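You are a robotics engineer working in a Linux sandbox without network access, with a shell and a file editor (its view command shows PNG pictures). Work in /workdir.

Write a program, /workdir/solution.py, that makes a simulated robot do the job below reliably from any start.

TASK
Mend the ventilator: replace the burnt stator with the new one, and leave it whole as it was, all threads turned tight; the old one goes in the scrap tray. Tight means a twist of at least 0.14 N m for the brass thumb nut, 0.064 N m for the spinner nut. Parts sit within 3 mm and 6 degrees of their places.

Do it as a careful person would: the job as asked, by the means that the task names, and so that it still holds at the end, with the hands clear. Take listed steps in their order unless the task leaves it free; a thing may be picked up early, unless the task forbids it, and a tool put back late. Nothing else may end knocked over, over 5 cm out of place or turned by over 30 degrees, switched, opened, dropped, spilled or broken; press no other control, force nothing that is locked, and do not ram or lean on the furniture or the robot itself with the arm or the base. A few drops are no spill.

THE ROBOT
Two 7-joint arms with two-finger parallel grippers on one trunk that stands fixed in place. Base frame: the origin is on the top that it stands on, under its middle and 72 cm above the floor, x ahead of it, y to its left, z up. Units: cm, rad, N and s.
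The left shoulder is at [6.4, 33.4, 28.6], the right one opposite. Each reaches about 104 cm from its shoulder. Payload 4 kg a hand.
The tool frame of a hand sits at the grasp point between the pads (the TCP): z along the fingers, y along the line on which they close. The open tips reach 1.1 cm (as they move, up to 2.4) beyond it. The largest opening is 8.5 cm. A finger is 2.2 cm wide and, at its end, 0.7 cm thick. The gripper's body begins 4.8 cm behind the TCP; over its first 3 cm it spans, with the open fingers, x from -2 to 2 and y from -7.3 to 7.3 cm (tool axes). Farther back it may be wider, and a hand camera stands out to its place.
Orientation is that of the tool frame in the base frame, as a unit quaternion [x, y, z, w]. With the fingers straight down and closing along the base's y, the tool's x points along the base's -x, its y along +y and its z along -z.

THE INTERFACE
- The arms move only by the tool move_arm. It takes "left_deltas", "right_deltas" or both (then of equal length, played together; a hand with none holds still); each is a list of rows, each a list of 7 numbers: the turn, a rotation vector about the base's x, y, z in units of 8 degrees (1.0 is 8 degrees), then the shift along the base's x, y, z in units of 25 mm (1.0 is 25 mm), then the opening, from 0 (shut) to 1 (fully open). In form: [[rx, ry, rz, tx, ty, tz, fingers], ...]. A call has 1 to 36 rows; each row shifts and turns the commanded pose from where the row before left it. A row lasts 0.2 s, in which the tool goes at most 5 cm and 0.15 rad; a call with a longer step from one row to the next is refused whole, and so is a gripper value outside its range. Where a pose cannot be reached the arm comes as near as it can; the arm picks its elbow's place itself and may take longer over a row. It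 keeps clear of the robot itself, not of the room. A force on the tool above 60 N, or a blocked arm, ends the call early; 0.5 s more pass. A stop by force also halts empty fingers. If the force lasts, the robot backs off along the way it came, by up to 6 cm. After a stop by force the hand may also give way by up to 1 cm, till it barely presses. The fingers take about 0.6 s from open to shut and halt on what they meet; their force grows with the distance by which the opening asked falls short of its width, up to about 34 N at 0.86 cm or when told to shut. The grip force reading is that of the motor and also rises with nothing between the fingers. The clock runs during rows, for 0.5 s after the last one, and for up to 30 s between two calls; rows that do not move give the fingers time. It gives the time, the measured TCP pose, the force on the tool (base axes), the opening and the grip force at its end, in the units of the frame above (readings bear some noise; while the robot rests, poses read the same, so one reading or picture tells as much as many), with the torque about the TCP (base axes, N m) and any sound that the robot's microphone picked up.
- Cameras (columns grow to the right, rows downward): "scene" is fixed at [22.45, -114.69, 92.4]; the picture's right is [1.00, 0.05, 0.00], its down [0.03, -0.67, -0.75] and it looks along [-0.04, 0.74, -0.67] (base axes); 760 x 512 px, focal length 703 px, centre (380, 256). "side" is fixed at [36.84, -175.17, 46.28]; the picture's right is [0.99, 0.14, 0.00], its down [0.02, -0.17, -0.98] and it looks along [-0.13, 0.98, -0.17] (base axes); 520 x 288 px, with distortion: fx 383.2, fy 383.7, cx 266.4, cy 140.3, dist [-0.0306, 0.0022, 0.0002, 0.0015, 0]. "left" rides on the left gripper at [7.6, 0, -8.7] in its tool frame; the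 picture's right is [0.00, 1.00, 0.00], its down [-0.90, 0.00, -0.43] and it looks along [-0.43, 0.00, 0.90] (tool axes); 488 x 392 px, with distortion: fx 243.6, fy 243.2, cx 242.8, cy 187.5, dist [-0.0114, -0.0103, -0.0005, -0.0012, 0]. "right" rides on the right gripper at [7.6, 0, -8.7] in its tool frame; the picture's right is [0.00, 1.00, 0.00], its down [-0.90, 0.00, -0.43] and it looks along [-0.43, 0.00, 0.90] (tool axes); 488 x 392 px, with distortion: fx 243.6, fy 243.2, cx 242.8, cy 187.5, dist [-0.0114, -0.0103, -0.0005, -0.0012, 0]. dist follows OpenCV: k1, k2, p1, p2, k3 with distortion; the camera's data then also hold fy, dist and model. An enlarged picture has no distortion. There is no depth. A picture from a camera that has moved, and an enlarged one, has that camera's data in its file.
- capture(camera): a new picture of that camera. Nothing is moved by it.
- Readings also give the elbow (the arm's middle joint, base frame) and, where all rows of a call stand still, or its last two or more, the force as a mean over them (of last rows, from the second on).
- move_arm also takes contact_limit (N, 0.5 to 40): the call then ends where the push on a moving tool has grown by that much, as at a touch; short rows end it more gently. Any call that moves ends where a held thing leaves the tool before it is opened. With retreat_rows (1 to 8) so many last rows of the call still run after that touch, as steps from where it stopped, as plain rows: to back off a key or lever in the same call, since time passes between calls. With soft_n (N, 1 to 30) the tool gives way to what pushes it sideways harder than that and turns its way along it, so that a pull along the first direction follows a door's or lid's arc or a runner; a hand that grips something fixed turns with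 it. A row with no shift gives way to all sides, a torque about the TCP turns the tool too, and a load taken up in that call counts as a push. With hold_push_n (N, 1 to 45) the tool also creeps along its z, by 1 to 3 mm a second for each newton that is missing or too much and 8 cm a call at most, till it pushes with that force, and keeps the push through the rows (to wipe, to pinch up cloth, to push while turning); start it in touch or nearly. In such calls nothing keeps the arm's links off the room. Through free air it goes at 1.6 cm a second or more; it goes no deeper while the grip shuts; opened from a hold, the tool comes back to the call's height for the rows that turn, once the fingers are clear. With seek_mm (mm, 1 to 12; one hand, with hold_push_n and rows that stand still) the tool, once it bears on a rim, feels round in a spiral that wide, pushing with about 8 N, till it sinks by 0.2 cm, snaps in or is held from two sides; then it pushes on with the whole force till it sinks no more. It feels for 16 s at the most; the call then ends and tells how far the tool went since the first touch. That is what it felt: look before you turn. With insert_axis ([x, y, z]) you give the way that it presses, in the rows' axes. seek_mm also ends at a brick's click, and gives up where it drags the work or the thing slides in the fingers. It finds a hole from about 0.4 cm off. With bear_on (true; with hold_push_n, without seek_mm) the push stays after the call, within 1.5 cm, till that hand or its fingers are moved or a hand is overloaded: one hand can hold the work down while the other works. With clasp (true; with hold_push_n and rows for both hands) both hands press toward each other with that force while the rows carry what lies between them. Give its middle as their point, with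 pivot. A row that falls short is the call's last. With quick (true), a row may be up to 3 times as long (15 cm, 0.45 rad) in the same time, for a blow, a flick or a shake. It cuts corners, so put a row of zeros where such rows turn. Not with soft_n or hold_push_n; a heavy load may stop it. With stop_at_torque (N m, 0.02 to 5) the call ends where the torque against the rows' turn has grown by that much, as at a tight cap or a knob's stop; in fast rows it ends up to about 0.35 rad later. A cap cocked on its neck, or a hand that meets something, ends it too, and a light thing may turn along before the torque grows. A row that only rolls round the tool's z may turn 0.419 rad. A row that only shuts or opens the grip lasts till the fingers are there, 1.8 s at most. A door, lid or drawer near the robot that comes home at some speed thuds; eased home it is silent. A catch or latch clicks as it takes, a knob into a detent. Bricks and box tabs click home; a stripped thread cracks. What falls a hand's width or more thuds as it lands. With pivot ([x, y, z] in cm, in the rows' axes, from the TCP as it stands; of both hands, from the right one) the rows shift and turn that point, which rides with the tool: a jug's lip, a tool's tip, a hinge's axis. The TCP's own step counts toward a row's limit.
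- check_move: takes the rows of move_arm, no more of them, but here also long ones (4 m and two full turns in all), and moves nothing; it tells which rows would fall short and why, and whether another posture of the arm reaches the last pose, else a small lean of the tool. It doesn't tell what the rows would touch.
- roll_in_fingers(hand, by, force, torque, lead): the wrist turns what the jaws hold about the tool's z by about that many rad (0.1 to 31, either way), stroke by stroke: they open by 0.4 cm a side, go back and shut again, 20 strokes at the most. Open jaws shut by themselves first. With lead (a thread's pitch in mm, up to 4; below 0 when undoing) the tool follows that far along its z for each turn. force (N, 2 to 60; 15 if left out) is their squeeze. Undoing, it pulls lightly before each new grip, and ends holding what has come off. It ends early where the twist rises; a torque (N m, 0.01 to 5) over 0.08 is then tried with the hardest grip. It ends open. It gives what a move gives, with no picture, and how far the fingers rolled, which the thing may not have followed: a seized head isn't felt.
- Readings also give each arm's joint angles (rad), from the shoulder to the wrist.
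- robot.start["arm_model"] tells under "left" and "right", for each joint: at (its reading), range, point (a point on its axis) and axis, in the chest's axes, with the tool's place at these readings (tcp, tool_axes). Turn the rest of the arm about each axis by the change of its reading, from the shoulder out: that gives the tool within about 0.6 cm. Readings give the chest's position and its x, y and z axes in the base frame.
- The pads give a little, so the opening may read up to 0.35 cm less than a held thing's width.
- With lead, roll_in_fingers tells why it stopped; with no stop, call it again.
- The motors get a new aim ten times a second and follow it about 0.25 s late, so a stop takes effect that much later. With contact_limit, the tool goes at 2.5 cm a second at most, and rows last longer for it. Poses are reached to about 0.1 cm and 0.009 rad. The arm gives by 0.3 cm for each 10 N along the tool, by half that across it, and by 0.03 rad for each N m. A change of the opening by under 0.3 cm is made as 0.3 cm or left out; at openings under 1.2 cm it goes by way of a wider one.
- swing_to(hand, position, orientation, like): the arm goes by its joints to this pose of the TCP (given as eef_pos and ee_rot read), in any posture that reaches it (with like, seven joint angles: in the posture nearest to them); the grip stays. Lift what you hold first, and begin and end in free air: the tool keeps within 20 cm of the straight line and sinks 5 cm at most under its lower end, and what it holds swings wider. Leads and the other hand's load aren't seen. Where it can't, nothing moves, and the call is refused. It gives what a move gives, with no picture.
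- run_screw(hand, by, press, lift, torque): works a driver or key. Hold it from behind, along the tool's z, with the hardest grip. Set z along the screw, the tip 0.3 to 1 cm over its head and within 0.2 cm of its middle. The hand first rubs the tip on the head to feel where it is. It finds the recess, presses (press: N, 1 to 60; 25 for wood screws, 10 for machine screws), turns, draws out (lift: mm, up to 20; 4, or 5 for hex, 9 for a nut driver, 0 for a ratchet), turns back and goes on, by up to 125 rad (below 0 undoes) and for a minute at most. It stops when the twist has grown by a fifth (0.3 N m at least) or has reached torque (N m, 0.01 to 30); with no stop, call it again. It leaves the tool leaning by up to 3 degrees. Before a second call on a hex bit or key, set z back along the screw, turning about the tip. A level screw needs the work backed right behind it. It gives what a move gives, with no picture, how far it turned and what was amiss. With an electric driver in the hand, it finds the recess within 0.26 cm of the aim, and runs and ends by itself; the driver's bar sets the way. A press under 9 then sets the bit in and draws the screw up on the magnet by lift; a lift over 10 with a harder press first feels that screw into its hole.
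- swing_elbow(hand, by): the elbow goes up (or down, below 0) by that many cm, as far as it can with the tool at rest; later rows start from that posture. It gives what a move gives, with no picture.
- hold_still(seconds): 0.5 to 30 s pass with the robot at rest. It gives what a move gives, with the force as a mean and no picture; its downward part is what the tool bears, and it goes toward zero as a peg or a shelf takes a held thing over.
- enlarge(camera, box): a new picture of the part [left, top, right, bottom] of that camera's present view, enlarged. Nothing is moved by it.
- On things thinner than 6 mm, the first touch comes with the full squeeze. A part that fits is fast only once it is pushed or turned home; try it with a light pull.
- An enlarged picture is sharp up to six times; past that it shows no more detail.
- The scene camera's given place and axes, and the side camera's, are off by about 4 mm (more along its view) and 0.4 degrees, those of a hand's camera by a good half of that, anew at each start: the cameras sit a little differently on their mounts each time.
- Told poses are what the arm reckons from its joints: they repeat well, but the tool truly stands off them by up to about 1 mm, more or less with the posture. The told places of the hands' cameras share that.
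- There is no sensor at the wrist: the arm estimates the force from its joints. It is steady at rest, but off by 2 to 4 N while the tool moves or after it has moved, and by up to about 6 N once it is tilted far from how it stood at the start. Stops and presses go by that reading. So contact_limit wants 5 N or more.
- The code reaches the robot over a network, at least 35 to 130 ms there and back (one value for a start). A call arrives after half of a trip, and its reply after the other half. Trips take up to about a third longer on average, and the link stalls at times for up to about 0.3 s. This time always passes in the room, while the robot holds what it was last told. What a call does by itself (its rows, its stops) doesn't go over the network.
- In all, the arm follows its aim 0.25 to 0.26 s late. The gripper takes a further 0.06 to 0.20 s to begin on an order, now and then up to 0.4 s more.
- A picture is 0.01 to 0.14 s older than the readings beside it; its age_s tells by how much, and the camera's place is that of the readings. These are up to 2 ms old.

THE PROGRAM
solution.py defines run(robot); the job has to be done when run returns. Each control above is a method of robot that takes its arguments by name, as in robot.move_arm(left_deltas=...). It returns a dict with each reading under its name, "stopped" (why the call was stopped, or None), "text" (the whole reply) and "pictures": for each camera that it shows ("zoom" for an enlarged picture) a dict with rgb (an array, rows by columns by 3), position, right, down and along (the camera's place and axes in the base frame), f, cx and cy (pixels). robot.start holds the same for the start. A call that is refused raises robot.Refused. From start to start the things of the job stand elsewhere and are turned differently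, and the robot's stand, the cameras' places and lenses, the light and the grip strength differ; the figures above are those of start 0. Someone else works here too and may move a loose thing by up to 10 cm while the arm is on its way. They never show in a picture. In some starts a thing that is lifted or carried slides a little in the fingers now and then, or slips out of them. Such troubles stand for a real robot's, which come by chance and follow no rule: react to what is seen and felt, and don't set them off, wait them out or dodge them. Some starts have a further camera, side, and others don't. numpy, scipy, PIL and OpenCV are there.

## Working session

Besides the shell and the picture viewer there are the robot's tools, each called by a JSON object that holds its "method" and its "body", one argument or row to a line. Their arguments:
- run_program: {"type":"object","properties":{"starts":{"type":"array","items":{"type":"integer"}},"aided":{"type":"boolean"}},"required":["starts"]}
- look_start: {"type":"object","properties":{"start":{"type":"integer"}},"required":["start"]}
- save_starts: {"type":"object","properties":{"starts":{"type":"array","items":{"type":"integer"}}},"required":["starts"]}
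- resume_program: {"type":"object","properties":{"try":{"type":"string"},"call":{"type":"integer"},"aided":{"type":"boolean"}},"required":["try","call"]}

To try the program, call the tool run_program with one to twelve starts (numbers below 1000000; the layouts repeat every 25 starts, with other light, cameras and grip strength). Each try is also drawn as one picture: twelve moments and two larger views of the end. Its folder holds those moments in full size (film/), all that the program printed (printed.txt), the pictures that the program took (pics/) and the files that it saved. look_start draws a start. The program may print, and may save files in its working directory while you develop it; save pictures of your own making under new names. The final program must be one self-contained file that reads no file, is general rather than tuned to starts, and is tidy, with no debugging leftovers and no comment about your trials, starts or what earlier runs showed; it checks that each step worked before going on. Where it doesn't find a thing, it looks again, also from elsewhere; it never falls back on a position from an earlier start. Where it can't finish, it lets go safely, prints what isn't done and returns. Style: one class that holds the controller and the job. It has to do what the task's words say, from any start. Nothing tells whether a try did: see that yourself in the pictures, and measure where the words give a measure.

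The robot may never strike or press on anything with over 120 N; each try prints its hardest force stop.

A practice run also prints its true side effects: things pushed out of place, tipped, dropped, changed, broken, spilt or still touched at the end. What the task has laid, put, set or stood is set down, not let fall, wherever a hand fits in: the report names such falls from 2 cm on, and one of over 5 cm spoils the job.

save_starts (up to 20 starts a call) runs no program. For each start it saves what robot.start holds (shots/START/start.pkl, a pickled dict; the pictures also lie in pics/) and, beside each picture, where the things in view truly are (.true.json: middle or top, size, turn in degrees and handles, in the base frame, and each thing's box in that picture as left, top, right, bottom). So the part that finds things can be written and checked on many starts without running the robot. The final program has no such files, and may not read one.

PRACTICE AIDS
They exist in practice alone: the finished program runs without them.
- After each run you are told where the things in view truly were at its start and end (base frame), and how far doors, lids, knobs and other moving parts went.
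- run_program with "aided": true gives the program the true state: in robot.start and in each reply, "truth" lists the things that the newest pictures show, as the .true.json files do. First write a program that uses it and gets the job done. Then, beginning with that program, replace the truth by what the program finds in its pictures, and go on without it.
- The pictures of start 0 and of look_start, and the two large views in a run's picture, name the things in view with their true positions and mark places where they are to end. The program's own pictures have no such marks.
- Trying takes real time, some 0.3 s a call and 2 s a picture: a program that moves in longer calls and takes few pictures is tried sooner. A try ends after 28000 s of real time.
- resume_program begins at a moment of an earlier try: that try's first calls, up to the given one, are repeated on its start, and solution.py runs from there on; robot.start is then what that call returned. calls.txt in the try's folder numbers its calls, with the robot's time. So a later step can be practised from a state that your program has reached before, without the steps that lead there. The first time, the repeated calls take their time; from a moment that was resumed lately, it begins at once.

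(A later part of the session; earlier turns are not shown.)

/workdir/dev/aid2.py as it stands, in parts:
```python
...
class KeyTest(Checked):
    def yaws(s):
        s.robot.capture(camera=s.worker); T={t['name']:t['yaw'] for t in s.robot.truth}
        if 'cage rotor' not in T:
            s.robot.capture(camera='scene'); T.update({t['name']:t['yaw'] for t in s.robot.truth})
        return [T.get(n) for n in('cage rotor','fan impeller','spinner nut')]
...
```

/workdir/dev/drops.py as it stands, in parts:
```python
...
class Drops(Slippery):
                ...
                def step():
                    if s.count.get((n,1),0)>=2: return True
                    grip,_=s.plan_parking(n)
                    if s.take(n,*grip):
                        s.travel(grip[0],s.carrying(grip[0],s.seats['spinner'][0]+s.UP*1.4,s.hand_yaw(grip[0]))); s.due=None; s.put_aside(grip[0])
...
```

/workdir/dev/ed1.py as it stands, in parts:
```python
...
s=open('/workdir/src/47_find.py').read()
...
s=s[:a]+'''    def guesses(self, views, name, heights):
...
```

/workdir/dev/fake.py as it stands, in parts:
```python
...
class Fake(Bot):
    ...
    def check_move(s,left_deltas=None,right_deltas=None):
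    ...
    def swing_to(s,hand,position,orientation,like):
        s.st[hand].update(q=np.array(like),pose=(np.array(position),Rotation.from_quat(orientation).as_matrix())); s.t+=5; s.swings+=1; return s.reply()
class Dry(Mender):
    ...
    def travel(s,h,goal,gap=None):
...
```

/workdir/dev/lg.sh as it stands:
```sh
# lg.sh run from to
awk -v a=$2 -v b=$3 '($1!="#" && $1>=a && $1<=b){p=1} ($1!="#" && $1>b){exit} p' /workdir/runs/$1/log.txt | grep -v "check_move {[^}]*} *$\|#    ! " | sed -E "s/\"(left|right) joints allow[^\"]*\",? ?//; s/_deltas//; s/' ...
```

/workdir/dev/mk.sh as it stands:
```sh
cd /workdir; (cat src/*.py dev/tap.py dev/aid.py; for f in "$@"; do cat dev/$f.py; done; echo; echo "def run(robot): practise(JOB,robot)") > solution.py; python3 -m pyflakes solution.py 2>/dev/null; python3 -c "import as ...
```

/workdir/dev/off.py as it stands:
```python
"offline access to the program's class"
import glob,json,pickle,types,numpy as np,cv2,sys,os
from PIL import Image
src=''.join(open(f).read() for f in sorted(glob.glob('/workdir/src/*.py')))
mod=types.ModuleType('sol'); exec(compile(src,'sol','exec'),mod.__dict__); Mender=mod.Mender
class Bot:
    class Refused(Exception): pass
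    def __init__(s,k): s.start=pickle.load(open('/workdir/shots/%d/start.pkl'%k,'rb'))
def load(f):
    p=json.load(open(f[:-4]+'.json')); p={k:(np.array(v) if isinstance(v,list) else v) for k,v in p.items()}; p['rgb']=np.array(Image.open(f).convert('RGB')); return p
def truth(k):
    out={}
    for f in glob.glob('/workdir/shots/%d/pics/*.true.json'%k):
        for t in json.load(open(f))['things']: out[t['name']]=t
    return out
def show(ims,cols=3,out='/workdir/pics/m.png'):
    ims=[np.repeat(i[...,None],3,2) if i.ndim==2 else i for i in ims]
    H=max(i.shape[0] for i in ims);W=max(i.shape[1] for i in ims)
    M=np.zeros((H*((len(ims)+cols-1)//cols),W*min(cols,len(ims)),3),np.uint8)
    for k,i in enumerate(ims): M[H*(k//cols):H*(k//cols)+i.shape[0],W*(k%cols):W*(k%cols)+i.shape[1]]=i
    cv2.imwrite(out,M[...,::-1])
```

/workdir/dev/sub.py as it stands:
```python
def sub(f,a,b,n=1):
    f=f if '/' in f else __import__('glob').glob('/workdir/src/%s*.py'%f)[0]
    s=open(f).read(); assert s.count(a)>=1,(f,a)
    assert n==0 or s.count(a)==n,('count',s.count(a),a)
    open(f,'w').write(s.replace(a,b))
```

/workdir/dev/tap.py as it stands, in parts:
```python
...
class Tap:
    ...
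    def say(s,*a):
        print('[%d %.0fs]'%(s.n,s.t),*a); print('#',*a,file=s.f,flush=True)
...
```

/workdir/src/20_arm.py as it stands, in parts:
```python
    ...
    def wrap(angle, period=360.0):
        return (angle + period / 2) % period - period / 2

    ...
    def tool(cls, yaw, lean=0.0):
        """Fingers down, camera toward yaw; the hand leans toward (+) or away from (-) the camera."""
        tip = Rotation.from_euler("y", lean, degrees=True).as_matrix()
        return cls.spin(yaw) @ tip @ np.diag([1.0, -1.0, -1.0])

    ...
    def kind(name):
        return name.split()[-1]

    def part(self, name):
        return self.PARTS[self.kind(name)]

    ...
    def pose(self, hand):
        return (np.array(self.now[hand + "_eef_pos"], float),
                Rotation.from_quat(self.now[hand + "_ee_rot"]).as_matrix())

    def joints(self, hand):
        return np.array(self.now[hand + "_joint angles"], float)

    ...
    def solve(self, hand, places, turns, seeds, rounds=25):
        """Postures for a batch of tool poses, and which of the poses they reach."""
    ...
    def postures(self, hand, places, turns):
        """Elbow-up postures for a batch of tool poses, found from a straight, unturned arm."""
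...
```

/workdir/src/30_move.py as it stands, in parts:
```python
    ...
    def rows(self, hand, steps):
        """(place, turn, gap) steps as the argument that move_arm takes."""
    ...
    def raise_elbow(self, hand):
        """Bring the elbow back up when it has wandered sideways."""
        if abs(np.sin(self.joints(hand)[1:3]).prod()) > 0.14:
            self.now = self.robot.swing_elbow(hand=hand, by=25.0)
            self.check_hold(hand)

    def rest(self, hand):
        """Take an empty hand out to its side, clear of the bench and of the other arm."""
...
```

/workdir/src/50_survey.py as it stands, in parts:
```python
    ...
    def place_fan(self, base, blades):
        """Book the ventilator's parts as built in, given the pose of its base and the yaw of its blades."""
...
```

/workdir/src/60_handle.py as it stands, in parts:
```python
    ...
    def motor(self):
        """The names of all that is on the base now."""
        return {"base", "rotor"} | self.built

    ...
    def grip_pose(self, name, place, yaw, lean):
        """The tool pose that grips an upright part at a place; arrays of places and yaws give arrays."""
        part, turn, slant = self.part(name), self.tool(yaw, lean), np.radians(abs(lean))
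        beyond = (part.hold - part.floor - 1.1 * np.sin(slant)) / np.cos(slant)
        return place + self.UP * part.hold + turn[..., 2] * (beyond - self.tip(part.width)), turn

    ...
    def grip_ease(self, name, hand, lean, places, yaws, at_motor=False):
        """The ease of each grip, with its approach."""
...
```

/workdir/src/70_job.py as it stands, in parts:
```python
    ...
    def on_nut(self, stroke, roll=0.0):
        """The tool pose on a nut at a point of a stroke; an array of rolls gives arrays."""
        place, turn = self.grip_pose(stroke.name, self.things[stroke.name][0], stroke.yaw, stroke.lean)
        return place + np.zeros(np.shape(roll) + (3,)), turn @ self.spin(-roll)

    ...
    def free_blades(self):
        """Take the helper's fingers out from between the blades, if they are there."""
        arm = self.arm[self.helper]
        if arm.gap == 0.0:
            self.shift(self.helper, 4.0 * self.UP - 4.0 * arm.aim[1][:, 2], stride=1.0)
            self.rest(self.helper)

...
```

```bash
cd /workdir/dev && sed -n 370,400p ../runs/025_start53/log.txt | cut -c1-330; grep -n "left_deltas\|'hand': 'left'" ../runs/025_start53/log.txt | cut -c1-300 | awk -F: '{print}' | sed -n '1,400p' | awk 'NR%1==0' | grep -n "p\[3[78]" | tail -12; sh lg.sh 025_start53 602 640 330
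```

```text
323 509.6 move_arm {'right_deltas': 11, 'contact_limit': 6} p[9.04, 19.99, 3.12] yaw195 F[0.0, -0.3, 1.4] T[-0.01, -0.04, 0.33] gap2.21 q[1.4, 0.84, -0.18, 1.54, 0.19, 0.76, 1.74] ["stopped in row 11 (right hand): the force on the tool changed by as much as was asked; the commanded pose now lies on the row's line, as far along a
324 510.6 move_arm {'right_deltas': 1} p[9.04, 19.98, 3.11] yaw195 F[0.0, -0.1, 1.0] T[0.0, -0.04, 0.33] gap3.57 q[1.4, 0.85, -0.18, 1.54, 0.19, 0.76, 1.74] 
325 512.8 move_arm {'right_deltas': 8} p[9.05, 19.98, 14.17] yaw195 F[-0.3, -1.0, 0.1] T[0.17, -0.01, -0.07] gap3.57 q[1.37, 0.68, -0.24, 1.45, 0.17, 1.01, 1.76] 
326 513.8 hold_still {'seconds': 0.5} 
327 513.8 enlarge {'camera': 'right', 'box': [200, 132, 282, 198]} ['5.92 times; it has an f, cx and cy of its own']
#    inspect first nut True 0.67 [9.12, 20.02, 0.0] err [0.02, 0.02, 0.0]  tilt 0  rec 38
# undo second nut
328 515.0 swing_elbow {'hand': 'right', 'by': 25.0} p[9.03, 19.97, 14.07] yaw195 F[-0.4, -0.9, 0.1] T[0.15, -0.02, -0.06] gap3.57 q[1.37, 0.68, -0.24, 1.45, 0.17, 1.01, 1.76] ['right hand out of reach, approached as far as the arm can: row 1']
329 515.0 check_move {'right_deltas': 9} 
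330 519.2 move_arm {'right_deltas': 17} p[18.09, 12.54, 13.72] yaw60 F[-0.3, -1.4, 1.3] T[0.09, 0.06, -0.11] gap3.57 q[1.58, 0.58, 0.41, 1.69, -0.27, 0.93, -0.02] 
331 520.5 swing_elbow {'hand': 'right', 'by': 25.0} p[18.1, 12.56, 13.69] yaw60 F[-0.2, -0.9, 0.8] T[0.09, 0.08, 0.07] gap3.57 q[1.44, 0.57, 0.2, 1.68, -0.13, 0.91, -0.15] ['right hand out of reach, approached as far as the arm can: row 1']
332 520.5 check_move {'right_deltas': 8} 
333 524.5 move_arm {'right_deltas': 16} p[16.83, 27.67, 21.59] yaw-39 F[-0.7, -1.7, -0.3] T[0.19, -0.19, -0.03] gap3.57 q[1.59, 0.82, 0.55, 0.98, -0.47, 1.42, -1.81] 
334 525.6 swing_elbow {'hand': 'right', 'by': 25.0} p[16.8, 27.67, 21.56] yaw-39 F[-0.4, -1.2, 0.4] T[0.18, -0.14, 0.03] gap3.57 q[1.55, 0.8, 0.44, 0.98, -0.39, 1.4, -1.85] ['right hand out of reach, approached as far as the arm can: row 1']
335 526.7 hold_still {'seconds': 0.5} 
336 526.7 enlarge {'camera': 'right', 'box': [202, 127, 284, 193]} ['5.91 times; it has an f, cx and cy of its own']
#    inspect second nut True 0.46 [16.36, 27.91, 7.4] err [0.06, 0.01, 0.0]  tilt 0 built rec 39
337 526.7 check_move {'right_deltas': 2} 
338 527.9 move_arm {'right_deltas': 2} p[16.77, 27.75, 17.14] yaw-39 F[0.4, -1.0, 1.5] T[0.08, 0.02, 0.06] gap3.57 q[1.55, 0.84, 0.43, 1.06, -0.4, 1.29, -1.83] 
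339 531.3 move_arm {'right_deltas': 14, 'contact_limit': 9} p[16.65, 27.9, 10.5] yaw-39 F[-0.6, 0.2, 1.0] T[-0.06, -0.04, 0.21] gap3.57 q[1.55, 0.91, 0.4, 1.14, -0.42, 1.14, -1.8] 
340 532.1 move_arm {'right_deltas': 1} p[16.46, 27.8, 10.61] yaw-39 F[0.8, -1.0, 0.4] T[0.24, 0.15, 0.13] gap3.57 q[1.56, 0.9, 0.4, 1.15, -0.42, 1.14, -1.8] 
# wind ('second nut', -39, 4, 84) 6.3 0.6
341 533.7 move_arm {'right_deltas': 5} p[16.66, 27.92, 10.66] yaw-81 F[0.7, -0.2, 0.5] T[0.06, 0.16, 0.01] gap2.89 q[1.62, 0.92, 0.56, 1.15, -0.55, 1.18, -2.45] 
342 537.3 move_arm {'right_deltas': 10} p[16.62, 27.95, 10.55] yaw-81 F[0.2, 0.0, -0.4] T[-0.11, 0.03, 0.2] gap2.89 q[1.62, 0.93, 0.57, 1.15, -0.56, 1.18, -2.44] 
343 540.8 move_arm {'right_deltas': 10} p[16.57, 27.91, 10.71] yaw-81 F[-0.5, -0.5, -1.3] T[0.07, -0.07, -0.02] gap2.89 q[1.62, 0.93, 0.57, 1.15, -0.57, 1.18, -2.44] 
344 544.4 move_arm {'right_deltas': 10} p[16.61, 27.9, 10.64] yaw-81 F[-0.3, -1.0, 0.6] T[-0.01, 0.03, 0.15] gap2.92 q[1.62, 0.93, 0.56, 1.15, -0.56, 1.18, -2.45] 
345 547.9 move_arm {'right_deltas': 10} p[16.62, 27.87, 10.71] yaw-81 F[1.1, -0.7, 0.0] T[0.01, 0.11, 0.02] gap2.89 q[1.62, 0.92, 0.57, 1.16, -0.56, 1.18, -2.45] 
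346 551.5 move_arm {'right_deltas': 10} p[16.58, 27.89, 10.66] yaw-81 F[0.3, -1.4, 0.3] T[0.23, 0.22, 0.26] gap2.89 q[1.62, 0.93, 0.57, 1.16, -0.56, 1.18, -2.45] 
347 555.0 move_arm {'right_deltas': 10} p[16.59, 27.89, 10.7] yaw-81 F[-0.2, -1.5, 1.1] T[0.17, -0.02, 0.03] gap2.92 q[1.62, 0.93, 0.57, 1.15, -0.56, 1.18, -2.45] 
348 558.4 move_arm {'right_deltas': 10} p[16.57, 27.91, 10.75] yaw-81 F[0.4, -1.5, 1.0] T[0.32, 0.13, 0.07] gap2.92 q[1.62, 0.93, 0.57, 1.15, -0.56, 1.18, -2.45] 
349 562.1 move_arm {'right_deltas': 10} p[16.62, 27.92, 10.85] yaw-81 F[0.7, -1.2, 0.3] T[0.11, 0.12, 0.12] gap2.89 q[1.62, 0.93, 0.57, 1.15, -0.56, 1.18, -2.46] 
2:2:2 5.3 move_arm {'left_deltas': 23} p[38.01, 54.94, 31.96] yaw34 F[1.0, -2.5, 0.3] T[0.45, 0.38, 0.12] gap8.53 q[-0.47, 0.19, 0.16, 1.61, -0.03, 1.35, 0.04] 
18:42:38 46.5 move_arm {'left_deltas': 9} p[38.02, 54.9, 32.04] yaw34 F[-0.2, -1.5, -0.2] T[0.31, 0.09, 0.09] gap8.53 q[-0.58, 0.19, 0.04, 1.6, -0.01, 1.35, 0.02] 
33:113:108 138.8 move_arm {'left_deltas': 16} p[37.98, 55.0, 32.1] yaw34 F[-1.0, -0.5, -1.6] T[0.3, -0.09, 0.05] gap8.53 q[-0.1, 0.21, 0.63, 1.61, -0.13, 1.36, 0.15] 
34:115:109 141.2 swing_to {'hand': 'left', 'position': [38.0, 55.0, 32.0]} p[38.06, 54.98, 32.04] yaw34 F[-2.9, 0.2, -0.6] T[0.04, -0.29, 0.05] gap8.53 q[-0.56, 0.2, 0.05, 1.6, -0.01, 1.35, 0.02] 
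40:181:165 261.5 move_arm {'left_deltas': 15} p[37.88, 54.88, 31.88] yaw34 F[0.7, 0.2, -0.6] T[0.03, 0.25, -0.1] gap0.00 q[-0.58, 0.19, 0.04, 1.61, -0.01, 1.35, 0.02] 
41:182:166 262.9 move_arm {'left_deltas': 1} p[37.87, 54.88, 31.86] yaw34 F[0.6, 0.2, -0.9] T[0.02, 0.23, -0.1] gap8.47 q[-0.58, 0.19, 0.04, 1.61, -0.01, 1.35, 0.02] 
71:570:492 806.3 move_arm {'left_deltas': 24} p[37.94, 55.01, 31.97] yaw34 F[-0.5, 0.6, 0.1] T[0.06, 0.03, 0.07] gap8.53 q[-1.18, 0.27, -0.74, 1.58, 0.18, 1.36, -0.17] 
72:571:493 808.0 swing_elbow {'hand': 'left', 'by': 25.0} p[37.92, 54.98, 31.92] yaw34 F[1.0, -0.5, -1.8] T[0.03, 0.33, 0.14] gap8.53 q[-0.91, 0.22, -0.38, 1.59, 0.08, 1.35, -0.07] ['left hand out of reach, approached as far as the arm can: row 1']
602 960.6 enlarge {camera: right,box: [159,92,325,225]} [2.93 times; it has an f,cx and cy of its own]
#    inspect shell True 0.58 [19.34,24.92,5.2] err [0.14,-0.08,0.0] 0.1 tilt 0 built rec 62
# install second nut
603 962.0 swing_elbow {hand: right,by: 25.0} p[19.23,24.83,20.82] yaw45 F[0.3,-1.2,0.4] T[0.33,0.11,-0.08] gap3.57 q[1.45,0.75,0.24,1.07,-0.17,1.34,-0.45] [right hand out of reach,approached as far as the arm can: row 1]
605 965.5 move_arm {right: 14} p[16.72,27.27,21.7] yaw-45 F[-1.4,-1.7,-0.6] T[0.27,-0.22,0.07] gap3.57 q[1.6,0.78,0.55,1.05,-0.48,1.36,-1.89] 
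606 966.6 swing_elbow {hand: right,by: 25.0} p[16.74,27.28,21.69] yaw-45 F[-0.6,-1.5,0.3] T[0.18,-0.02,0.09] gap3.57 q[1.54,0.77,0.43,1.05,-0.4,1.34,-1.93] [right hand out of reach,approached as far as the arm can: row 1]
607 967.4 move_arm {right: 1} p[16.73,27.27,21.66] yaw-45 F[-0.6,-1.7,0.3] T[0.19,0.01,0.08] gap3.57 q[1.54,0.77,0.43,1.05,-0.4,1.34,-1.93] 
608 968.5 hold_still {seconds: 0.5} 
609 968.5 enlarge {camera: right,box: [201,122,282,187]} [6.00 times; it has an f,cx and cy of its own]
#    seat second nut 0.45 (err,[0.08,-0.11]) -225.0 [rear moto [19.2,25.0,5.0] y90 t0,cage roto [19.3,25.0,7.6] y129 t0]
# take second nut right 6 -105.35
610 969.9 swing_elbow {hand: right,by: 25.0} p[16.74,27.28,21.67] yaw-45 F[-0.7,-1.5,0.4] T[0.17,-0.05,-0.01] gap3.57 q[1.47,0.75,0.26,1.04,-0.27,1.31,-2.0] [right hand out of reach,approached as far as the arm can: row 1]
612 971.4 move_arm {right: 3} p[22.75,27.29,29.62] yaw-45 F[0.0,-0.4,1.7] T[0.07,0.02,-0.01] gap3.57 q[1.34,0.78,0.26,0.73,-0.28,1.6,-1.96] 
613 972.4 swing_elbow {hand: right,by: 25.0} p[22.7,27.29,29.61] yaw-45 F[-0.3,-0.4,2.2] T[0.06,-0.04,0.0] gap3.57 q[1.34,0.78,0.26,0.74,-0.28,1.6,-1.96] [right hand out of reach,approached as far as the arm can: row 1]
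615 980.4 move_arm {right: 36} p[23.89,29.79,24.56] yaw212 F[0.6,-1.3,2.4] T[-0.04,0.13,-0.02] gap3.57 q[1.11,0.89,-0.55,0.76,0.43,1.48,2.22] 
616 982.1 move_arm {right: 6} p[23.91,30.59,24.32] yaw255 F[0.1,-1.5,1.0] T[0.2,0.11,0.01] gap3.57 q[1.08,0.92,-0.67,0.77,0.54,1.47,2.92] 
617 983.8 swing_elbow {hand: right,by: 25.0} p[23.93,30.58,24.29] yaw255 F[0.2,-1.2,1.8] T[0.19,0.13,0.12] gap3.57 q[1.09,0.91,-0.64,0.76,0.51,1.47,2.93] [right hand out of reach,approached as far as the arm can: row 1]
619 985.3 move_arm {right: 4} p[20.99,37.61,14.23] yaw255 F[0.2,-1.3,1.3] T[0.16,-0.08,0.08] gap3.57 q[1.24,1.16,-0.59,0.52,0.56,1.44,2.92] 
620 987.1 swing_elbow {hand: right,by: 25.0} p[20.9,37.62,14.32] yaw255 F[0.2,-1.5,1.5] T[0.24,0.14,-0.04] gap3.57 q[1.34,1.11,-0.1,0.55,0.1,1.39,3.05] [right hand out of reach,approached as far as the arm can: row 1]
621 988.2 hold_still {seconds: 0.5} 
622 988.2 enlarge {camera: right,box: [201,124,282,189]} [6.00 times; it has an f,cx and cy of its own]
#    inspect second nut True 0.58 [21.19,38.29,0.0] err [0.09,-0.01,0.0]  tilt 0  rec 64
624 989.4 move_arm {right: 2} p[20.99,37.71,9.88] yaw255 F[-0.9,-1.5,2.3] T[0.25,0.06,0.07] gap3.57 q[1.34,1.14,-0.11,0.62,0.12,1.28,3.04] 
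625 992.8 move_arm {right: 14,contact_limit: 9} p[20.99,38.04,3.29] yaw255 F[0.0,-1.5,1.0] T[0.23,-0.1,0.34] gap3.57 q[1.34,1.21,-0.09,0.67,0.1,1.16,3.05] 
626 993.6 move_arm {right: 1} p[21.14,38.06,3.31] yaw255 F[-0.1,-1.5,0.6] T[0.2,-0.15,0.18] gap3.57 q[1.34,1.21,-0.09,0.66,0.1,1.16,3.05] 
627 994.6 move_arm {right: 1} p[21.14,38.06,3.3] yaw255 F[0.0,-1.7,0.5] T[0.21,-0.15,0.19] gap2.11 q[1.34,1.21,-0.09,0.66,0.1,1.16,3.05] 
628 996.0 move_arm {right: 4} p[21.15,38.06,7.26] yaw255 F[0.1,-1.2,0.6] T[0.06,0.03,-0.1] gap2.11 q[1.34,1.17,-0.09,0.62,0.1,1.24,3.05] 
# insert right -45.03
630 998.9 move_arm {right: 7} p[24.15,31.07,17.35] yaw255 F[0.1,-0.7,0.8] T[0.13,0.1,-0.15] gap2.11 q[1.21,0.9,-0.21,0.9,0.18,1.25,3.07] 
631 999.8 swing_elbow {hand: right,by: 25.0} p[24.13,31.11,17.3] yaw255 F[0.1,-1.1,1.1] T[0.12,0.11,-0.05] gap2.11 q[1.21,0.9,-0.21,0.9,0.18,1.25,3.07] [right hand out of reach,approached as far as the arm can: row 1]
633 1004.9 move_arm {right: 22} p[23.57,29.08,21.8] yaw101 F[-0.3,-1.1,1.0] T[0.12,-0.04,0.01] gap2.11 q[1.4,0.85,0.31,0.87,-0.28,1.4,0.61] 
634 1005.8 swing_elbow {hand: right,by: 25.0} p[23.58,29.11,21.69] yaw101 F[-0.2,-1.4,1.1] T[0.1,-0.05,0.03] gap2.11 q[1.4,0.85,0.31,0.87,-0.28,1.4,0.61] [right hand out of reach,approached as far as the arm can: row 1]
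636 1010.6 move_arm {right: 21} p[22.4,27.6,26.67] yaw-45 F[-0.9,-0.6,0.8] T[-0.11,-0.08,-0.04] gap2.11 q[1.52,0.84,0.76,0.83,-0.64,1.6,-1.78] 
637 1012.1 swing_elbow {hand: right,by: 25.0} p[22.36,27.61,26.67] yaw-45 F[0.2,-1.3,0.4] T[0.14,-0.07,-0.05] gap2.11 q[1.42,0.8,0.44,0.82,-0.41,1.53,-1.88] [right hand out of reach,approached as far as the arm can: row 1]
639 1014.0 move_arm {right: 6} p[16.32,27.61,18.66] yaw-45 F[0.5,-0.1,1.4] T[0.06,0.17,0.15] gap2.11 q[1.55,0.8,0.42,1.1,-0.41,1.27,-1.91] 
640 1015.2 swing_elbow {hand: right,by: 25.0} p[16.41,27.61,18.66] yaw-45 F[0.0,-0.5,1.4] T[0.08,0.09,-0.04] gap2.11 q[1.47,0.78,0.25,1.09,-0.28,1.24,-1.99] [right hand out of reach,approached as far as the arm can: row 1]
```

View /workdir/runs/025_start53/film.png

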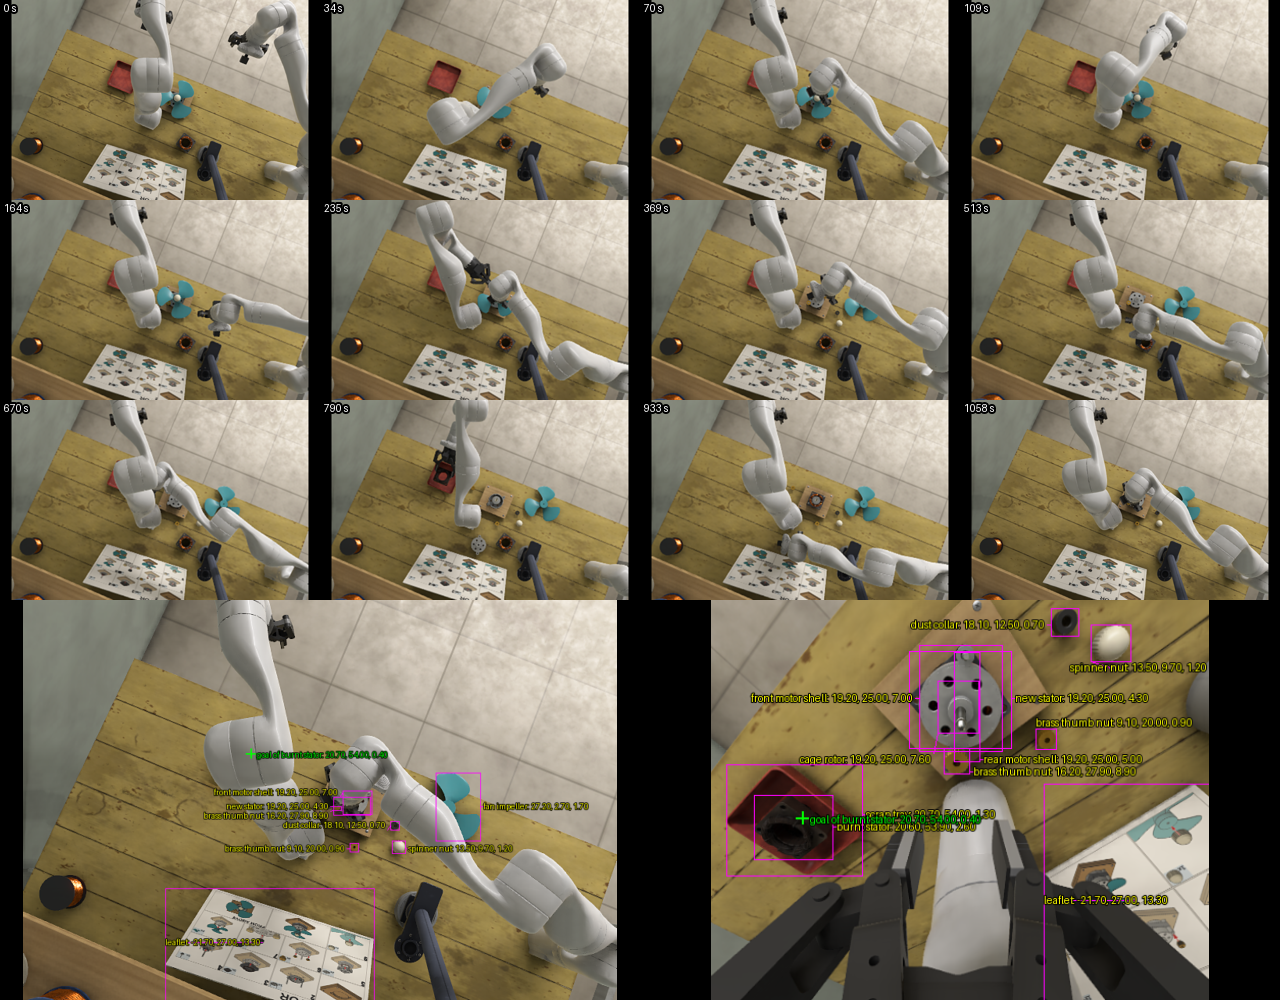

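```bash
cd /workdir/dev && cat > e5.py <<'E'
class Room(Watched):
    def mend(s):
        for hand in sorted(s.HANDS, key=lambda hand: -abs(s.arm[hand].aim[0][1])):
            s.raise_elbow(hand); s.rest(hand)
        fan=np.array([t for t in s.robot.known['rear motor shell']][0]['centre'])*[1,1,0]
        s.place_fan((fan,np.eye(3)),0.0)
        s.helper,s.worker=sorted(s.HANDS,key=lambda hand: np.linalg.norm(s.arm[hand].points[0]-fan))
        sg=s.arm[s.helper].side; name='second nut' if sg>0 else 'first nut'
        if sg<0: name='second nut'
        nut=s.things[name][0]; sh=s.arm[s.helper].points[1]
        def survey(tag):
            out=[]
            for yaw,lean in ((-39,4),(-45,0),(-81,4),(3,4),(135,0)):
                g=s.grip_pose(name,nut,yaw,lean); way=(sh-g[0])*[1,1,0]; way/=np.linalg.norm(way); row=[]
                for dz in (0,5,11):
                    lo=None
                    for d in np.arange(-4,5,1.0):
                        top=(g[0]+[0,0,18]-4*way,g[1])
                        txt=s.robot.r.check_move(**s.rows(s.worker,[(*top,3.6),(g[0]+[0,0,dz]-4*way,g[1],3.6),(g[0]+[0,0,dz]+d*way,g[1],3.6)]))['text']
                        if 'fall short' in txt: lo=d; break
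                    row.append(lo)
                out.append((yaw,lean,row))
            s.robot.say(tag,s.joints(s.helper).round(2).tolist(),s.joints(s.worker).round(2).tolist(),out)
        s.travel(s.worker,(np.r_[nut[:2]+[5,-3*sg],30.0],s.tool(-39,4)),3.6); s.raise_elbow(s.worker); s.raise_elbow(s.worker)
        survey('usual')
        H=s.arm[s.helper]
        for place,yaw,q3 in ((H.home[0],34*sg,-0.38),(H.home[0],34*sg,0.6),(np.array([45,42*sg,34.]),12*sg,0),(np.array([24,66*sg,34.]),60*sg,0),(np.array([30,50*sg,38.]),34*sg,0)):
            t=s.tool(yaw); q=s.postures(s.helper,place[None],t[None])[0]; q[0,2]=q3*sg; q[0,0]+=q3*sg*0.85
            q=s.solve(s.helper,place[None],t[None],q)[0][0]
            try: s.now=s.robot.swing_to(hand=s.helper,position=place.tolist(),like=q.tolist(),orientation=Rotation.from_matrix(t).as_quat().tolist())
            except s.robot.Refused: continue
            H.aim=s.pose(s.helper); survey(str(place))
JOB=Room
E
sh mk.sh e5
```

```text
(no output)
```

{"method": "run_program", "body": {
  "starts": [53,55],
  "aided": true
}}

```text
start 53: the program ran to its end; ended at 82 s after 505 calls; force stops 0; side effects: none; picture: runs/026_start53/film.png
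truly, at the start (base frame, cm): rear motor shell middle [19.2, 25.0, 5.0], turned 90.0 degrees; new stator middle [1.8, 12.5, 2.2], turned 166.0 degrees; front motor shell middle [19.2, 25.0, 7.0], turned 90.0 degrees; fan impeller middle [19.6, 25.5, 12.1], turned 90.0 degrees; dust collar middle [19.2, 25.0, 9.5], turned 90.0 degrees; brass thumb nut middle [22.2, 22.0, 8.3], turned 90.0 degrees; brass thumb nut middle [16.3, 27.9, 8.3], turned 90.0 degrees; spinner nut middle [19.2, 25.0, 15.0], turned 90.0 degrees; burnt stator middle [19.2, 25.0, 4.3], turned 90.0 degrees; scrap tray top [20.7, 54.0, 0.4], turned -90.0 degrees; scrap tray middle [20.7, 54.0, 1.3], turned 90.0 degrees
truly, at the end (base frame, cm): rear motor shell middle [19.2, 25.0, 5.0], turned 90.0 degrees; new stator middle [1.8, 12.5, 2.2], turned 166.0 degrees; front motor shell middle [19.2, 25.0, 7.0], turned 90.0 degrees; fan impeller middle [19.6, 25.5, 12.1], turned 90.0 degrees; dust collar middle [19.2, 25.0, 9.5], turned 90.0 degrees; brass thumb nut middle [22.2, 22.0, 8.3], turned 90.0 degrees; brass thumb nut middle [16.3, 27.9, 8.3], turned 90.0 degrees; spinner nut middle [19.2, 25.0, 15.0], turned 90.0 degrees; burnt stator middle [19.2, 25.0, 4.3], turned 90.0 degrees; scrap tray top [20.7, 54.0, 0.4], turned -90.0 degrees; scrap tray middle [20.7, 54.0, 1.3], turned 90.0 degrees
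.09, 1.56, -2.04] [(-39, 4, [np.float64(2.0), np.float64(1.0), np.float64(1.0)]), (-45, 0, [np.float64(1.0), np.float64(0.0), np.float64(0.0)]), (-81, 4, [np.float64(2.0), np.float64(2.0), np.float64(1.0)]), (3, 4, [np.float64(2.0), np.float64(1.0), np.float64(1.0)]), (135, 0, [np.float64(-2.0), np.float64(-3.0), np.float64(-3.0)])]
[18 38s] [38. 55. 32.] [-0.88, 0.22, -0.35, 1.58, 0.08, 1.36, -0.07] [1.19, 0.73, -0.22, 0.83, 0.09, 1.56, -2.04] [(-39, 4, [np.float64(2.0), np.float64(1.0), np.float64(1.0)]), (-45, 0, [np.float64(1.0), np.float64(0.0), np.float64(0.0)]), (-81, 4, [np.float64(2.0), np.float64(2.0), np.float64(1.0)]), (3, 4, [np.float64(2.0), np.float64(1.0), np.float64(1.0)]), (135, 0, [np.float64(-4.0), np.float64(-4.0), np.float64(-3.0)])]
[19 48s] [38. 55. 32.] [-0.14, 0.21, 0.58, 1.61, -0.12, 1.36, 0.15] [1.19, 0.73, -0.22, 0.83, 0.09, 1.56, -2.04] [(-39, 4, [np.float64(2.0), np.float64(2.0), np.float64(1.0)]), (-45, 0, [np.float64(1.0), np.float64(1.0), np.float64(0.0)]), (-81, 4, [np.float64(2.0), np.float64(2.0), np.float64(1.0)]), (3, 4, [np.float64(2.0), np.float64(1.0), np.float64(1.0)]), (135, 0, [np.float64(-2.0), np.float64(-2.0), np.float64(-2.0)])]
[20 57s] [45. 42. 34.] [-0.22, 0.22, 0.01, 1.51, 0.0, 1.42, 0.02] [1.19, 0.73, -0.22, 0.83, 0.09, 1.56, -2.04] [(-39, 4, [np.float64(2.0), np.float64(1.0), np.float64(1.0)]), (-45, 0, [np.float64(1.0), np.float64(0.0), np.float64(0.0)]), (-81, 4, [np.float64(2.0), np.float64(2.0), np.float64(1.0)]), (3, 4, [np.float64(2.0), np.float64(2.0), np.float64(1.0)]), (135, 0, [np.float64(-2.0), np.float64(-3.0), np.float64(-2.0)])]
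[21 67s] [24. 66. 34.] [-1.03, 0.16, 0.06, 1.58, -0.01, 1.41, 0.04] [1.19, 0.73, -0.22, 0.83, 0.09, 1.56, -2.04] [(-39, 4, [np.float64(2.0), np.float64(1.0), np.float64(1.0)]), (-45, 0, [np.float64(1.0), np.float64(0.0), np.float64(0.0)]), (-81, 4, [np.float64(2.0), np.float64(2.0), np.float64(1.0)]), (3, 4, [np.float64(2.0), np.float64(1.0), np.float64(1.0)]), (135, 0, [np.float64(-4.0), np.float64(-4.0), np.float64(-3.0)])]
[22 75s] [30. 50. 38.] [-0.77, -0.04, -0.14, 1.67, -0.01, 1.52, 0.04] [1.19, 0.73, -0.22, 0.83, 0.09, 1.56, -2.04] [(-39, 4, [np.float64(2.0), np.float64(1.0), np.float64(1.0)]), (-45, 0, [np.float64(1.0), np.float64(0.0), np.float64(0.0)]), (-81, 4, [np.float64(2.0), np.float64(2.0), np.float64(1.0)]), (3, 4, [np.float64(2.0), np.float64(1.0), np.float64(1.0)]), (135, 0, [np.float64(-4.0), np.float64(-4.0), np.float64(-3.0)])]
[22 75s] DONE

start 55: the program ran to its end; ended at 117 s after 629 calls; force stops 0; side effects: none; picture: runs/026_start55/film.png
truly, at the start (base frame, cm): rear motor shell middle [19.2, -25.0, 5.0], turned 90.0 degrees; new stator middle [18.1, -44.1, 2.2], turned -130.0 degrees; front motor shell middle [19.2, -25.0, 7.0], turned 90.0 degrees; fan impeller middle [19.6, -24.5, 12.1], turned 90.0 degrees; brass thumb nut middle [22.1, -27.9, 8.3], turned 90.0 degrees; brass thumb nut middle [16.3, -22.1, 8.3], turned 90.0 degrees; spinner nut middle [19.2, -25.0, 15.0], turned 90.0 degrees; burnt stator middle [19.2, -25.0, 4.3], turned 90.0 degrees; scrap tray top [20.7, 4.0, 0.4], turned -90.0 degrees; scrap tray middle [20.7, 4.0, 1.3], turned 90.0 degrees
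truly, at the end (base frame, cm): rear motor shell middle [19.2, -25.0, 5.0], turned 90.0 degrees; new stator middle [18.1, -44.1, 2.2], turned -130.0 degrees; front motor shell middle [19.2, -25.0, 7.0], turned 90.0 degrees; fan impeller middle [19.6, -24.5, 12.1], turned 90.0 degrees; brass thumb nut middle [22.1, -27.9, 8.3], turned 90.0 degrees; brass thumb nut middle [16.3, -22.1, 8.3], turned 90.0 degrees; spinner nut middle [19.2, -25.0, 15.0], turned 90.0 degrees; burnt stator middle [19.2, -25.0, 4.3], turned 90.0 degrees; scrap tray top [20.7, 4.0, 0.4], turned -90.0 degrees; scrap tray middle [20.7, 4.0, 1.3], turned 90.0 degrees; leaflet middle [-16.2, -32.1, 13.3], turned 98.0 degrees
oat64(3.0), np.float64(2.0)]), (-81, 4, [np.float64(3.0), np.float64(2.0), np.float64(3.0)]), (3, 4, [None, None, None]), (135, 0, [np.float64(-4.0), np.float64(-4.0), np.float64(-4.0)])]
[17 42s]    ! swing_to ['head pan, tilt: [-0.365, 1.145]']
[17 42s] [ 38. -55.  32.] [-0.35, 0.19, 0.32, 1.6, -0.06, 1.35, 0.09] [1.22, 0.62, -0.09, 1.01, 0.01, 1.56, -0.61] [(-39, 4, [np.float64(4.0), np.float64(3.0), np.float64(2.0)]), (-45, 0, [np.float64(4.0), np.float64(3.0), np.float64(2.0)]), (-81, 4, [np.float64(3.0), np.float64(2.0), np.float64(3.0)]), (3, 4, [None, None, None]), (135, 0, [np.float64(-4.0), np.float64(-4.0), np.float64(-4.0)])]
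[18 58s]    ! swing_to ['head pan, tilt: [-0.365, 1.145]']
[18 58s] [ 38. -55.  32.] [-1.01, 0.23, -0.52, 1.58, 0.12, 1.36, -0.11] [1.22, 0.62, -0.09, 1.01, 0.01, 1.56, -0.61] [(-39, 4, [np.float64(4.0), np.float64(3.0), np.float64(2.0)]), (-45, 0, [np.float64(4.0), np.float64(3.0), np.float64(2.0)]), (-81, 4, [np.float64(2.0), np.float64(2.0), np.float64(4.0)]), (3, 4, [None, None, None]), (135, 0, [np.float64(-4.0), np.float64(-4.0), np.float64(-4.0)])]
[19 73s]    ! swing_to ['head pan, tilt: [-0.365, 1.145]']
[19 73s] [ 45. -42.  34.] [-0.23, 0.22, -0.0, 1.51, 0.0, 1.42, 0.02] [1.22, 0.62, -0.09, 1.01, 0.01, 1.56, -0.61] [(-39, 4, [np.float64(4.0), np.float64(3.0), np.float64(3.0)]), (-45, 0, [np.float64(4.0), np.float64(3.0), np.float64(3.0)]), (-81, 4, [np.float64(3.0), np.float64(3.0), np.float64(3.0)]), (3, 4, [None, None, None]), (135, 0, [np.float64(-4.0), np.float64(-4.0), np.float64(-4.0)])]
[20 89s]    ! swing_to ['head pan, tilt: [-0.365, 1.145]']
[20 89s] [ 24. -66.  34.] [-1.04, 0.16, 0.04, 1.58, -0.01, 1.41, 0.04] [1.22, 0.62, -0.09, 1.01, 0.01, 1.56, -0.61] [(-39, 4, [np.float64(4.0), np.float64(3.0), np.float64(2.0)]), (-45, 0, [np.float64(4.0), np.float64(3.0), np.float64(2.0)]), (-81, 4, [np.float64(2.0), np.float64(2.0), np.float64(4.0)]), (3, 4, [None, None, None]), (135, 0, [np.float64(-4.0), np.float64(-4.0), np.float64(-4.0)])]
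[21 104s]    ! swing_to ['head pan, tilt: [-0.365, 1.145]']
[21 104s] [ 30. -50.  38.] [-0.79, -0.04, -0.16, 1.67, -0.01, 1.52, 0.04] [1.22, 0.62, -0.09, 1.01, 0.01, 1.56, -0.61] [(-39, 4, [np.float64(4.0), np.float64(3.0), np.float64(2.0)]), (-45, 0, [np.float64(4.0), np.float64(3.0), np.float64(2.0)]), (-81, 4, [np.float64(2.0), np.float64(2.0), np.float64(3.0)]), (3, 4, [None, None, None]), (135, 0, [np.float64(-4.0), np.float64(-4.0), np.float64(-4.0)])]
[21 104s] DONE
```

```bash
cd /workdir/dev && python3 - <<'E'
from sub import sub
sub('70','''        yaws = self.yaw(self.seats[name]) + np.arange(0, 360, 6.0)
        for half, lean in product(range(int(self.THREADS[self.kind(name)].sweep / 2), 23, -6), (0, 4, -4)):
            middles = self.grip_ease(name, self.worker, lean, self.things[name][0], yaws, True)
            if name != "spinner":
                middles[np.abs(self.wrap(yaws - yaws[0], 180)) + half > 49] = -np.inf
            rolls = np.linspace(-half, half, 1 + int(np.ceil(half / 12)))
            for yaw in yaws[np.argsort(-middles)][:np.isfinite(middles).sum()]:
                stroke = SimpleNamespace(name=name, yaw=yaw, lean=lean, rolls=rolls)
                poses = self.on_nut(stroke, rolls)
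                wrist = self.postures(self.worker, *poses)[0][:, 6]
                ease = self.ease(self.worker, *poses, self.part(name).width + 0.8, self.motor())
                if np.isfinite(ease).all() and np.abs(wrist).max() < 2.85 and np.ptp(wrist) < 3.0:
                    return stroke
        raise RuntimeError("no hand can turn the %s" % name)
''','''        yaws, rated = self.yaw(self.seats[name]) + np.arange(0, 360, 6.0), []
        for lean in (0, 3, -3, 6, -6):
            middles = self.grip_ease(name, self.worker, lean, self.things[name][0], yaws, True)
            for (yaw, ease), half in product(zip(yaws, middles), range(int(self.THREADS[self.kind(name)].sweep / 2), 23, -6)):
                if np.isfinite(ease) and (name == "spinner" or abs(self.wrap(yaw - yaws[0], 180)) + half < 49):
                    rolls = np.linspace(-half, half, 1 + int(np.ceil(half / 12)))
                    rated.append((ease + half / 8 - abs(lean) / 4, SimpleNamespace(name=name, yaw=yaw, lean=lean, rolls=rolls)))
        for _, stroke in sorted(rated, key=lambda item: -item[0]):
            poses = self.on_nut(stroke, stroke.rolls)
            wrist = self.postures(self.worker, *poses)[0][:, 6]
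            ease = self.ease(self.worker, *poses, self.part(name).width + 0.8, self.motor())
            if np.isfinite(ease).all() and np.abs(wrist).max() < 2.85 and np.ptp(wrist) < 3.0:
                return stroke
        raise RuntimeError("no hand can turn the %s" % name)
''')
sub('30','arm.resting).max() > 3.0','arm.resting).max() > 1.5')
sub('70','''            if not visits[stage]:
                for arm in self.arm.values():
                    arm.barred.clear()
            visits[stage] += 1
            if visits[stage] > 20:
                raise RuntimeError("the step %s (%s) fails again and again" % (step[0].__name__, step[1]))
            with suppress(self.Slipped, self.Blocked):
                step[0](step[1])
        for hand in self.HANDS:
            self.rest(hand)
''','''            if not visits[stage]:
                self.unbar()
            visits[stage] += 1
            if visits[stage] > 20:
                raise RuntimeError("the step %s (%s) fails again and again" % (step[0].__name__, step[1]))
            with suppress(self.Slipped, self.Blocked):
                self.attempt(*step)
        self.withdraw()
''')
sub('70','''    def mend(self):''','''    def unbar(self):
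        """Forget which poses the arms have failed to reach. Returns whether there were any."""
        barred = any(arm.barred for arm in self.arm.values())
        for arm in self.arm.values():
            arm.barred.clear()
        return barred

    def withdraw(self):
        """Take the empty hands out to their sides."""
        self.free_blades()
        for hand in sorted(self.HANDS, key=lambda hand: self.arm[hand].aim[0][2], reverse=True):
            if not self.arm[hand].held:
                self.rest(hand)

    def attempt(self, step, argument):
        """Take a step; where only poses that failed before are left for it, the arms start afresh from their sides."""
        try:
            step(argument)
        except RuntimeError:
            if not self.unbar():
                raise
            self.withdraw()

    def mend(self):''')
E
cat fake.py | head -80; cat allfake.sh
```

```text
"kinematic stand-in for checking plans and logic offline"
import sys,time,traceback
sys.path.insert(0,'/workdir/dev')
from off import *
from scipy.spatial.transform import Rotation
class Fake(Bot):
    def bind(s,m):
        s.m=m; s.t=0; s.calls=0; s.st={h:dict(q=m.joints(h),pose=m.pose(h),gap=8.5) for h in m.HANDS}; s.tight=set(); s.low=9; s.swings=0; s.short=0; s.elbows=0
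    def reply(s,stopped=None,text=''):
        s.calls+=1; r=dict(stopped=stopped,text=text,time=s.t)
        for h,a in s.st.items():
            r[h+'_eef_pos']=a['pose'][0].copy(); r[h+'_ee_rot']=Rotation.from_matrix(a['pose'][1]).as_quat(); r[h+'_joint angles']=a['q']; r[h+'_finger_gap']=a['gap']; r[h+'_force']=[0,0,0]; r[h+'_wrist_torque']=[0,0,0]
        return r
    def between(s,h):
        m=s.m; a=m.arm[h]
        if a.held: return a.held.name
        p=s.st[h]['pose'][0]
        for n,(pl,t) in m.things.items():
            if m.kind(n) in m.PARTS and 'room' not in n and np.linalg.norm((p-pl)[:2])<(2.5 if 'stator' in n else 1.7) and 0.3<p[2]-pl[2]-m.part(n).floor<3 and (n not in m.built or m.kind(n)=='nut' or not any(m.things[o][0][2]>pl[2] for o in m.built)): return n
    def move_arm(s,left_deltas=None,right_deltas=None,contact_limit=None,**k):
        m=s.m; h='left' if left_deltas else 'right'; a=s.st[h]; rows=left_deltas or right_deltas; assert len(rows)<=36
        s.t+=0.6
        for r in rows:
            r=np.array(r); tw=np.radians(r[:3]*8); sh=r[3:6]*2.5
            p,R=a['pose']; roll=np.linalg.norm(np.cross(tw,R[:,2]))<1e-3
            assert np.linalg.norm(sh)<=5 and np.linalg.norm(tw)<=(0.419 if roll else 0.15),(r,)
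            new=(p+sh,Rotation.from_rotvec(tw).as_matrix()@R); s.t+=0.2
            q,ok=m.solve(h,new[0][None],new[1][None],a['q'][None])
            if not ok[0]: print('   OUT OF REACH',h,new[0].round(1)); return s.reply(None,'out of reach')
            n=s.between(h); held=m.arm[h].held
            if contact_limit and held:
                pl=m.compose(new,held.pose)[0]; floor=0.0
                if np.linalg.norm((pl-m.seats[n][0])[:2])<0.5: floor=m.entry(n)[2]
                elif np.linalg.norm((pl-m.things['tray'][0])[:2])<3: floor=0.4
                if pl[2]<floor and sh[2]<0:
                    a['pose']=(new[0]+[0,0,floor-pl[2]],new[1]); a['q']=q[0]; return s.reply('force changed')
            if contact_limit and not held and n in s.tight and sh[2]>0 and a['gap']<m.part(n).width+0.1: return s.reply('force changed')
            a['pose'],a['q']=new,q[0]; g=r[6]*8.5
            if n and g<m.part(n).width and a['gap']>=m.part(n).width-0.1: g=m.part(n).width-0.05
            a['gap']=g
        return s.reply()
    def check_move(s,left_deltas=None,right_deltas=None):
        h='left' if left_deltas else 'right'; a=s.st[h]; rows=left_deltas or right_deltas; assert len(rows)<=36
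        q=a['q']; pose=a['pose']; s.calls+=1
        for r in rows:
            r=np.array(r); end=(pose[0]+r[3:6]*2.5,Rotation.from_rotvec(np.radians(r[:3]*8)).as_matrix()@pose[1])
            for p,R in s.m.between(pose,end):
                (q,),(ok,)=s.m.solve(h,p[None],R[None],q[None])
                if not ok: s.short+=1; return dict(text='would fall short')
            pose=end
        return dict(text='every row is in reach')
    def hold_still(s,seconds): s.t+=seconds; return s.reply()
    def roll_in_fingers(s,hand,**k): s.tight.add(s.between(hand)); s.t+=12; return s.reply('the twist rose to the torque asked for')
    def swing_elbow(s,hand,by):
        a=s.st[hand]; q=a['q'].copy(); s.elbows+=1
        def el(q): return s.m.chain(hand,q[None])[2][0,3,2]
        for f in range(80):
            pl,tu,po,ax=s.m.chain(hand,q[None]); J=np.concatenate([np.cross(ax,pl[:,None]-po),30*ax],2)[0]
            nv=np.linalg.svd(J.T)[2][-1]; best=q
            for sg in (1,-1):
                qq,ok=s.m.solve(hand,a['pose'][0][None],a['pose'][1][None],(q+sg*0.05*nv)[None])
                if ok[0] and el(qq[0])>el(best)+0.01: best=qq[0]
            if best is q: break
            q=best
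        a['q']=q; s.t+=3; return s.reply()
    def swing_to(s,hand,position,orientation,like):
        s.st[hand].update(q=np.array(like),pose=(np.array(position),Rotation.from_quat(orientation).as_matrix())); s.t+=5; s.swings+=1; return s.reply()
class Dry(Mender):
    verbose=False
    def snap(s,h): return types.SimpleNamespace(picture=None,hand=h)
    def view(s,*a): return types.SimpleNamespace(picture=None,hand=a[1])
    def tints(s,v): return np.zeros((3,2,2))
    def bench_mask(s,v): return np.zeros((2,2))
    def calibrate(s,h,v): print('  calib views',h,len(v),end=';'); return 99
    def fan(s): return np.array(s.T['burnt stator']['centre'])*[1,1,0]
    def blobs(s,v,n,height=0): return [(1,s.fan().tolist())]
    def fit(s,views,shape,pose,*a): return pose,0.9
    def blade_yaw(s,v,p,near,*a): return near
    def tray_as_booked(s,v): return True
    def sight(s,v,n):
cd /workdir; (OMP_NUM_THREADS=1 python3 dev/fake.py $(seq 0 12) > /tmp/a.txt 2>&1 & OMP_NUM_THREADS=1 python3 dev/fake.py $(seq 13 24) > /tmp/b.txt 2>&1; wait); cat /tmp/a.txt /tmp/b.txt | sed 's/  calib views//g' | cut -c1-230
```

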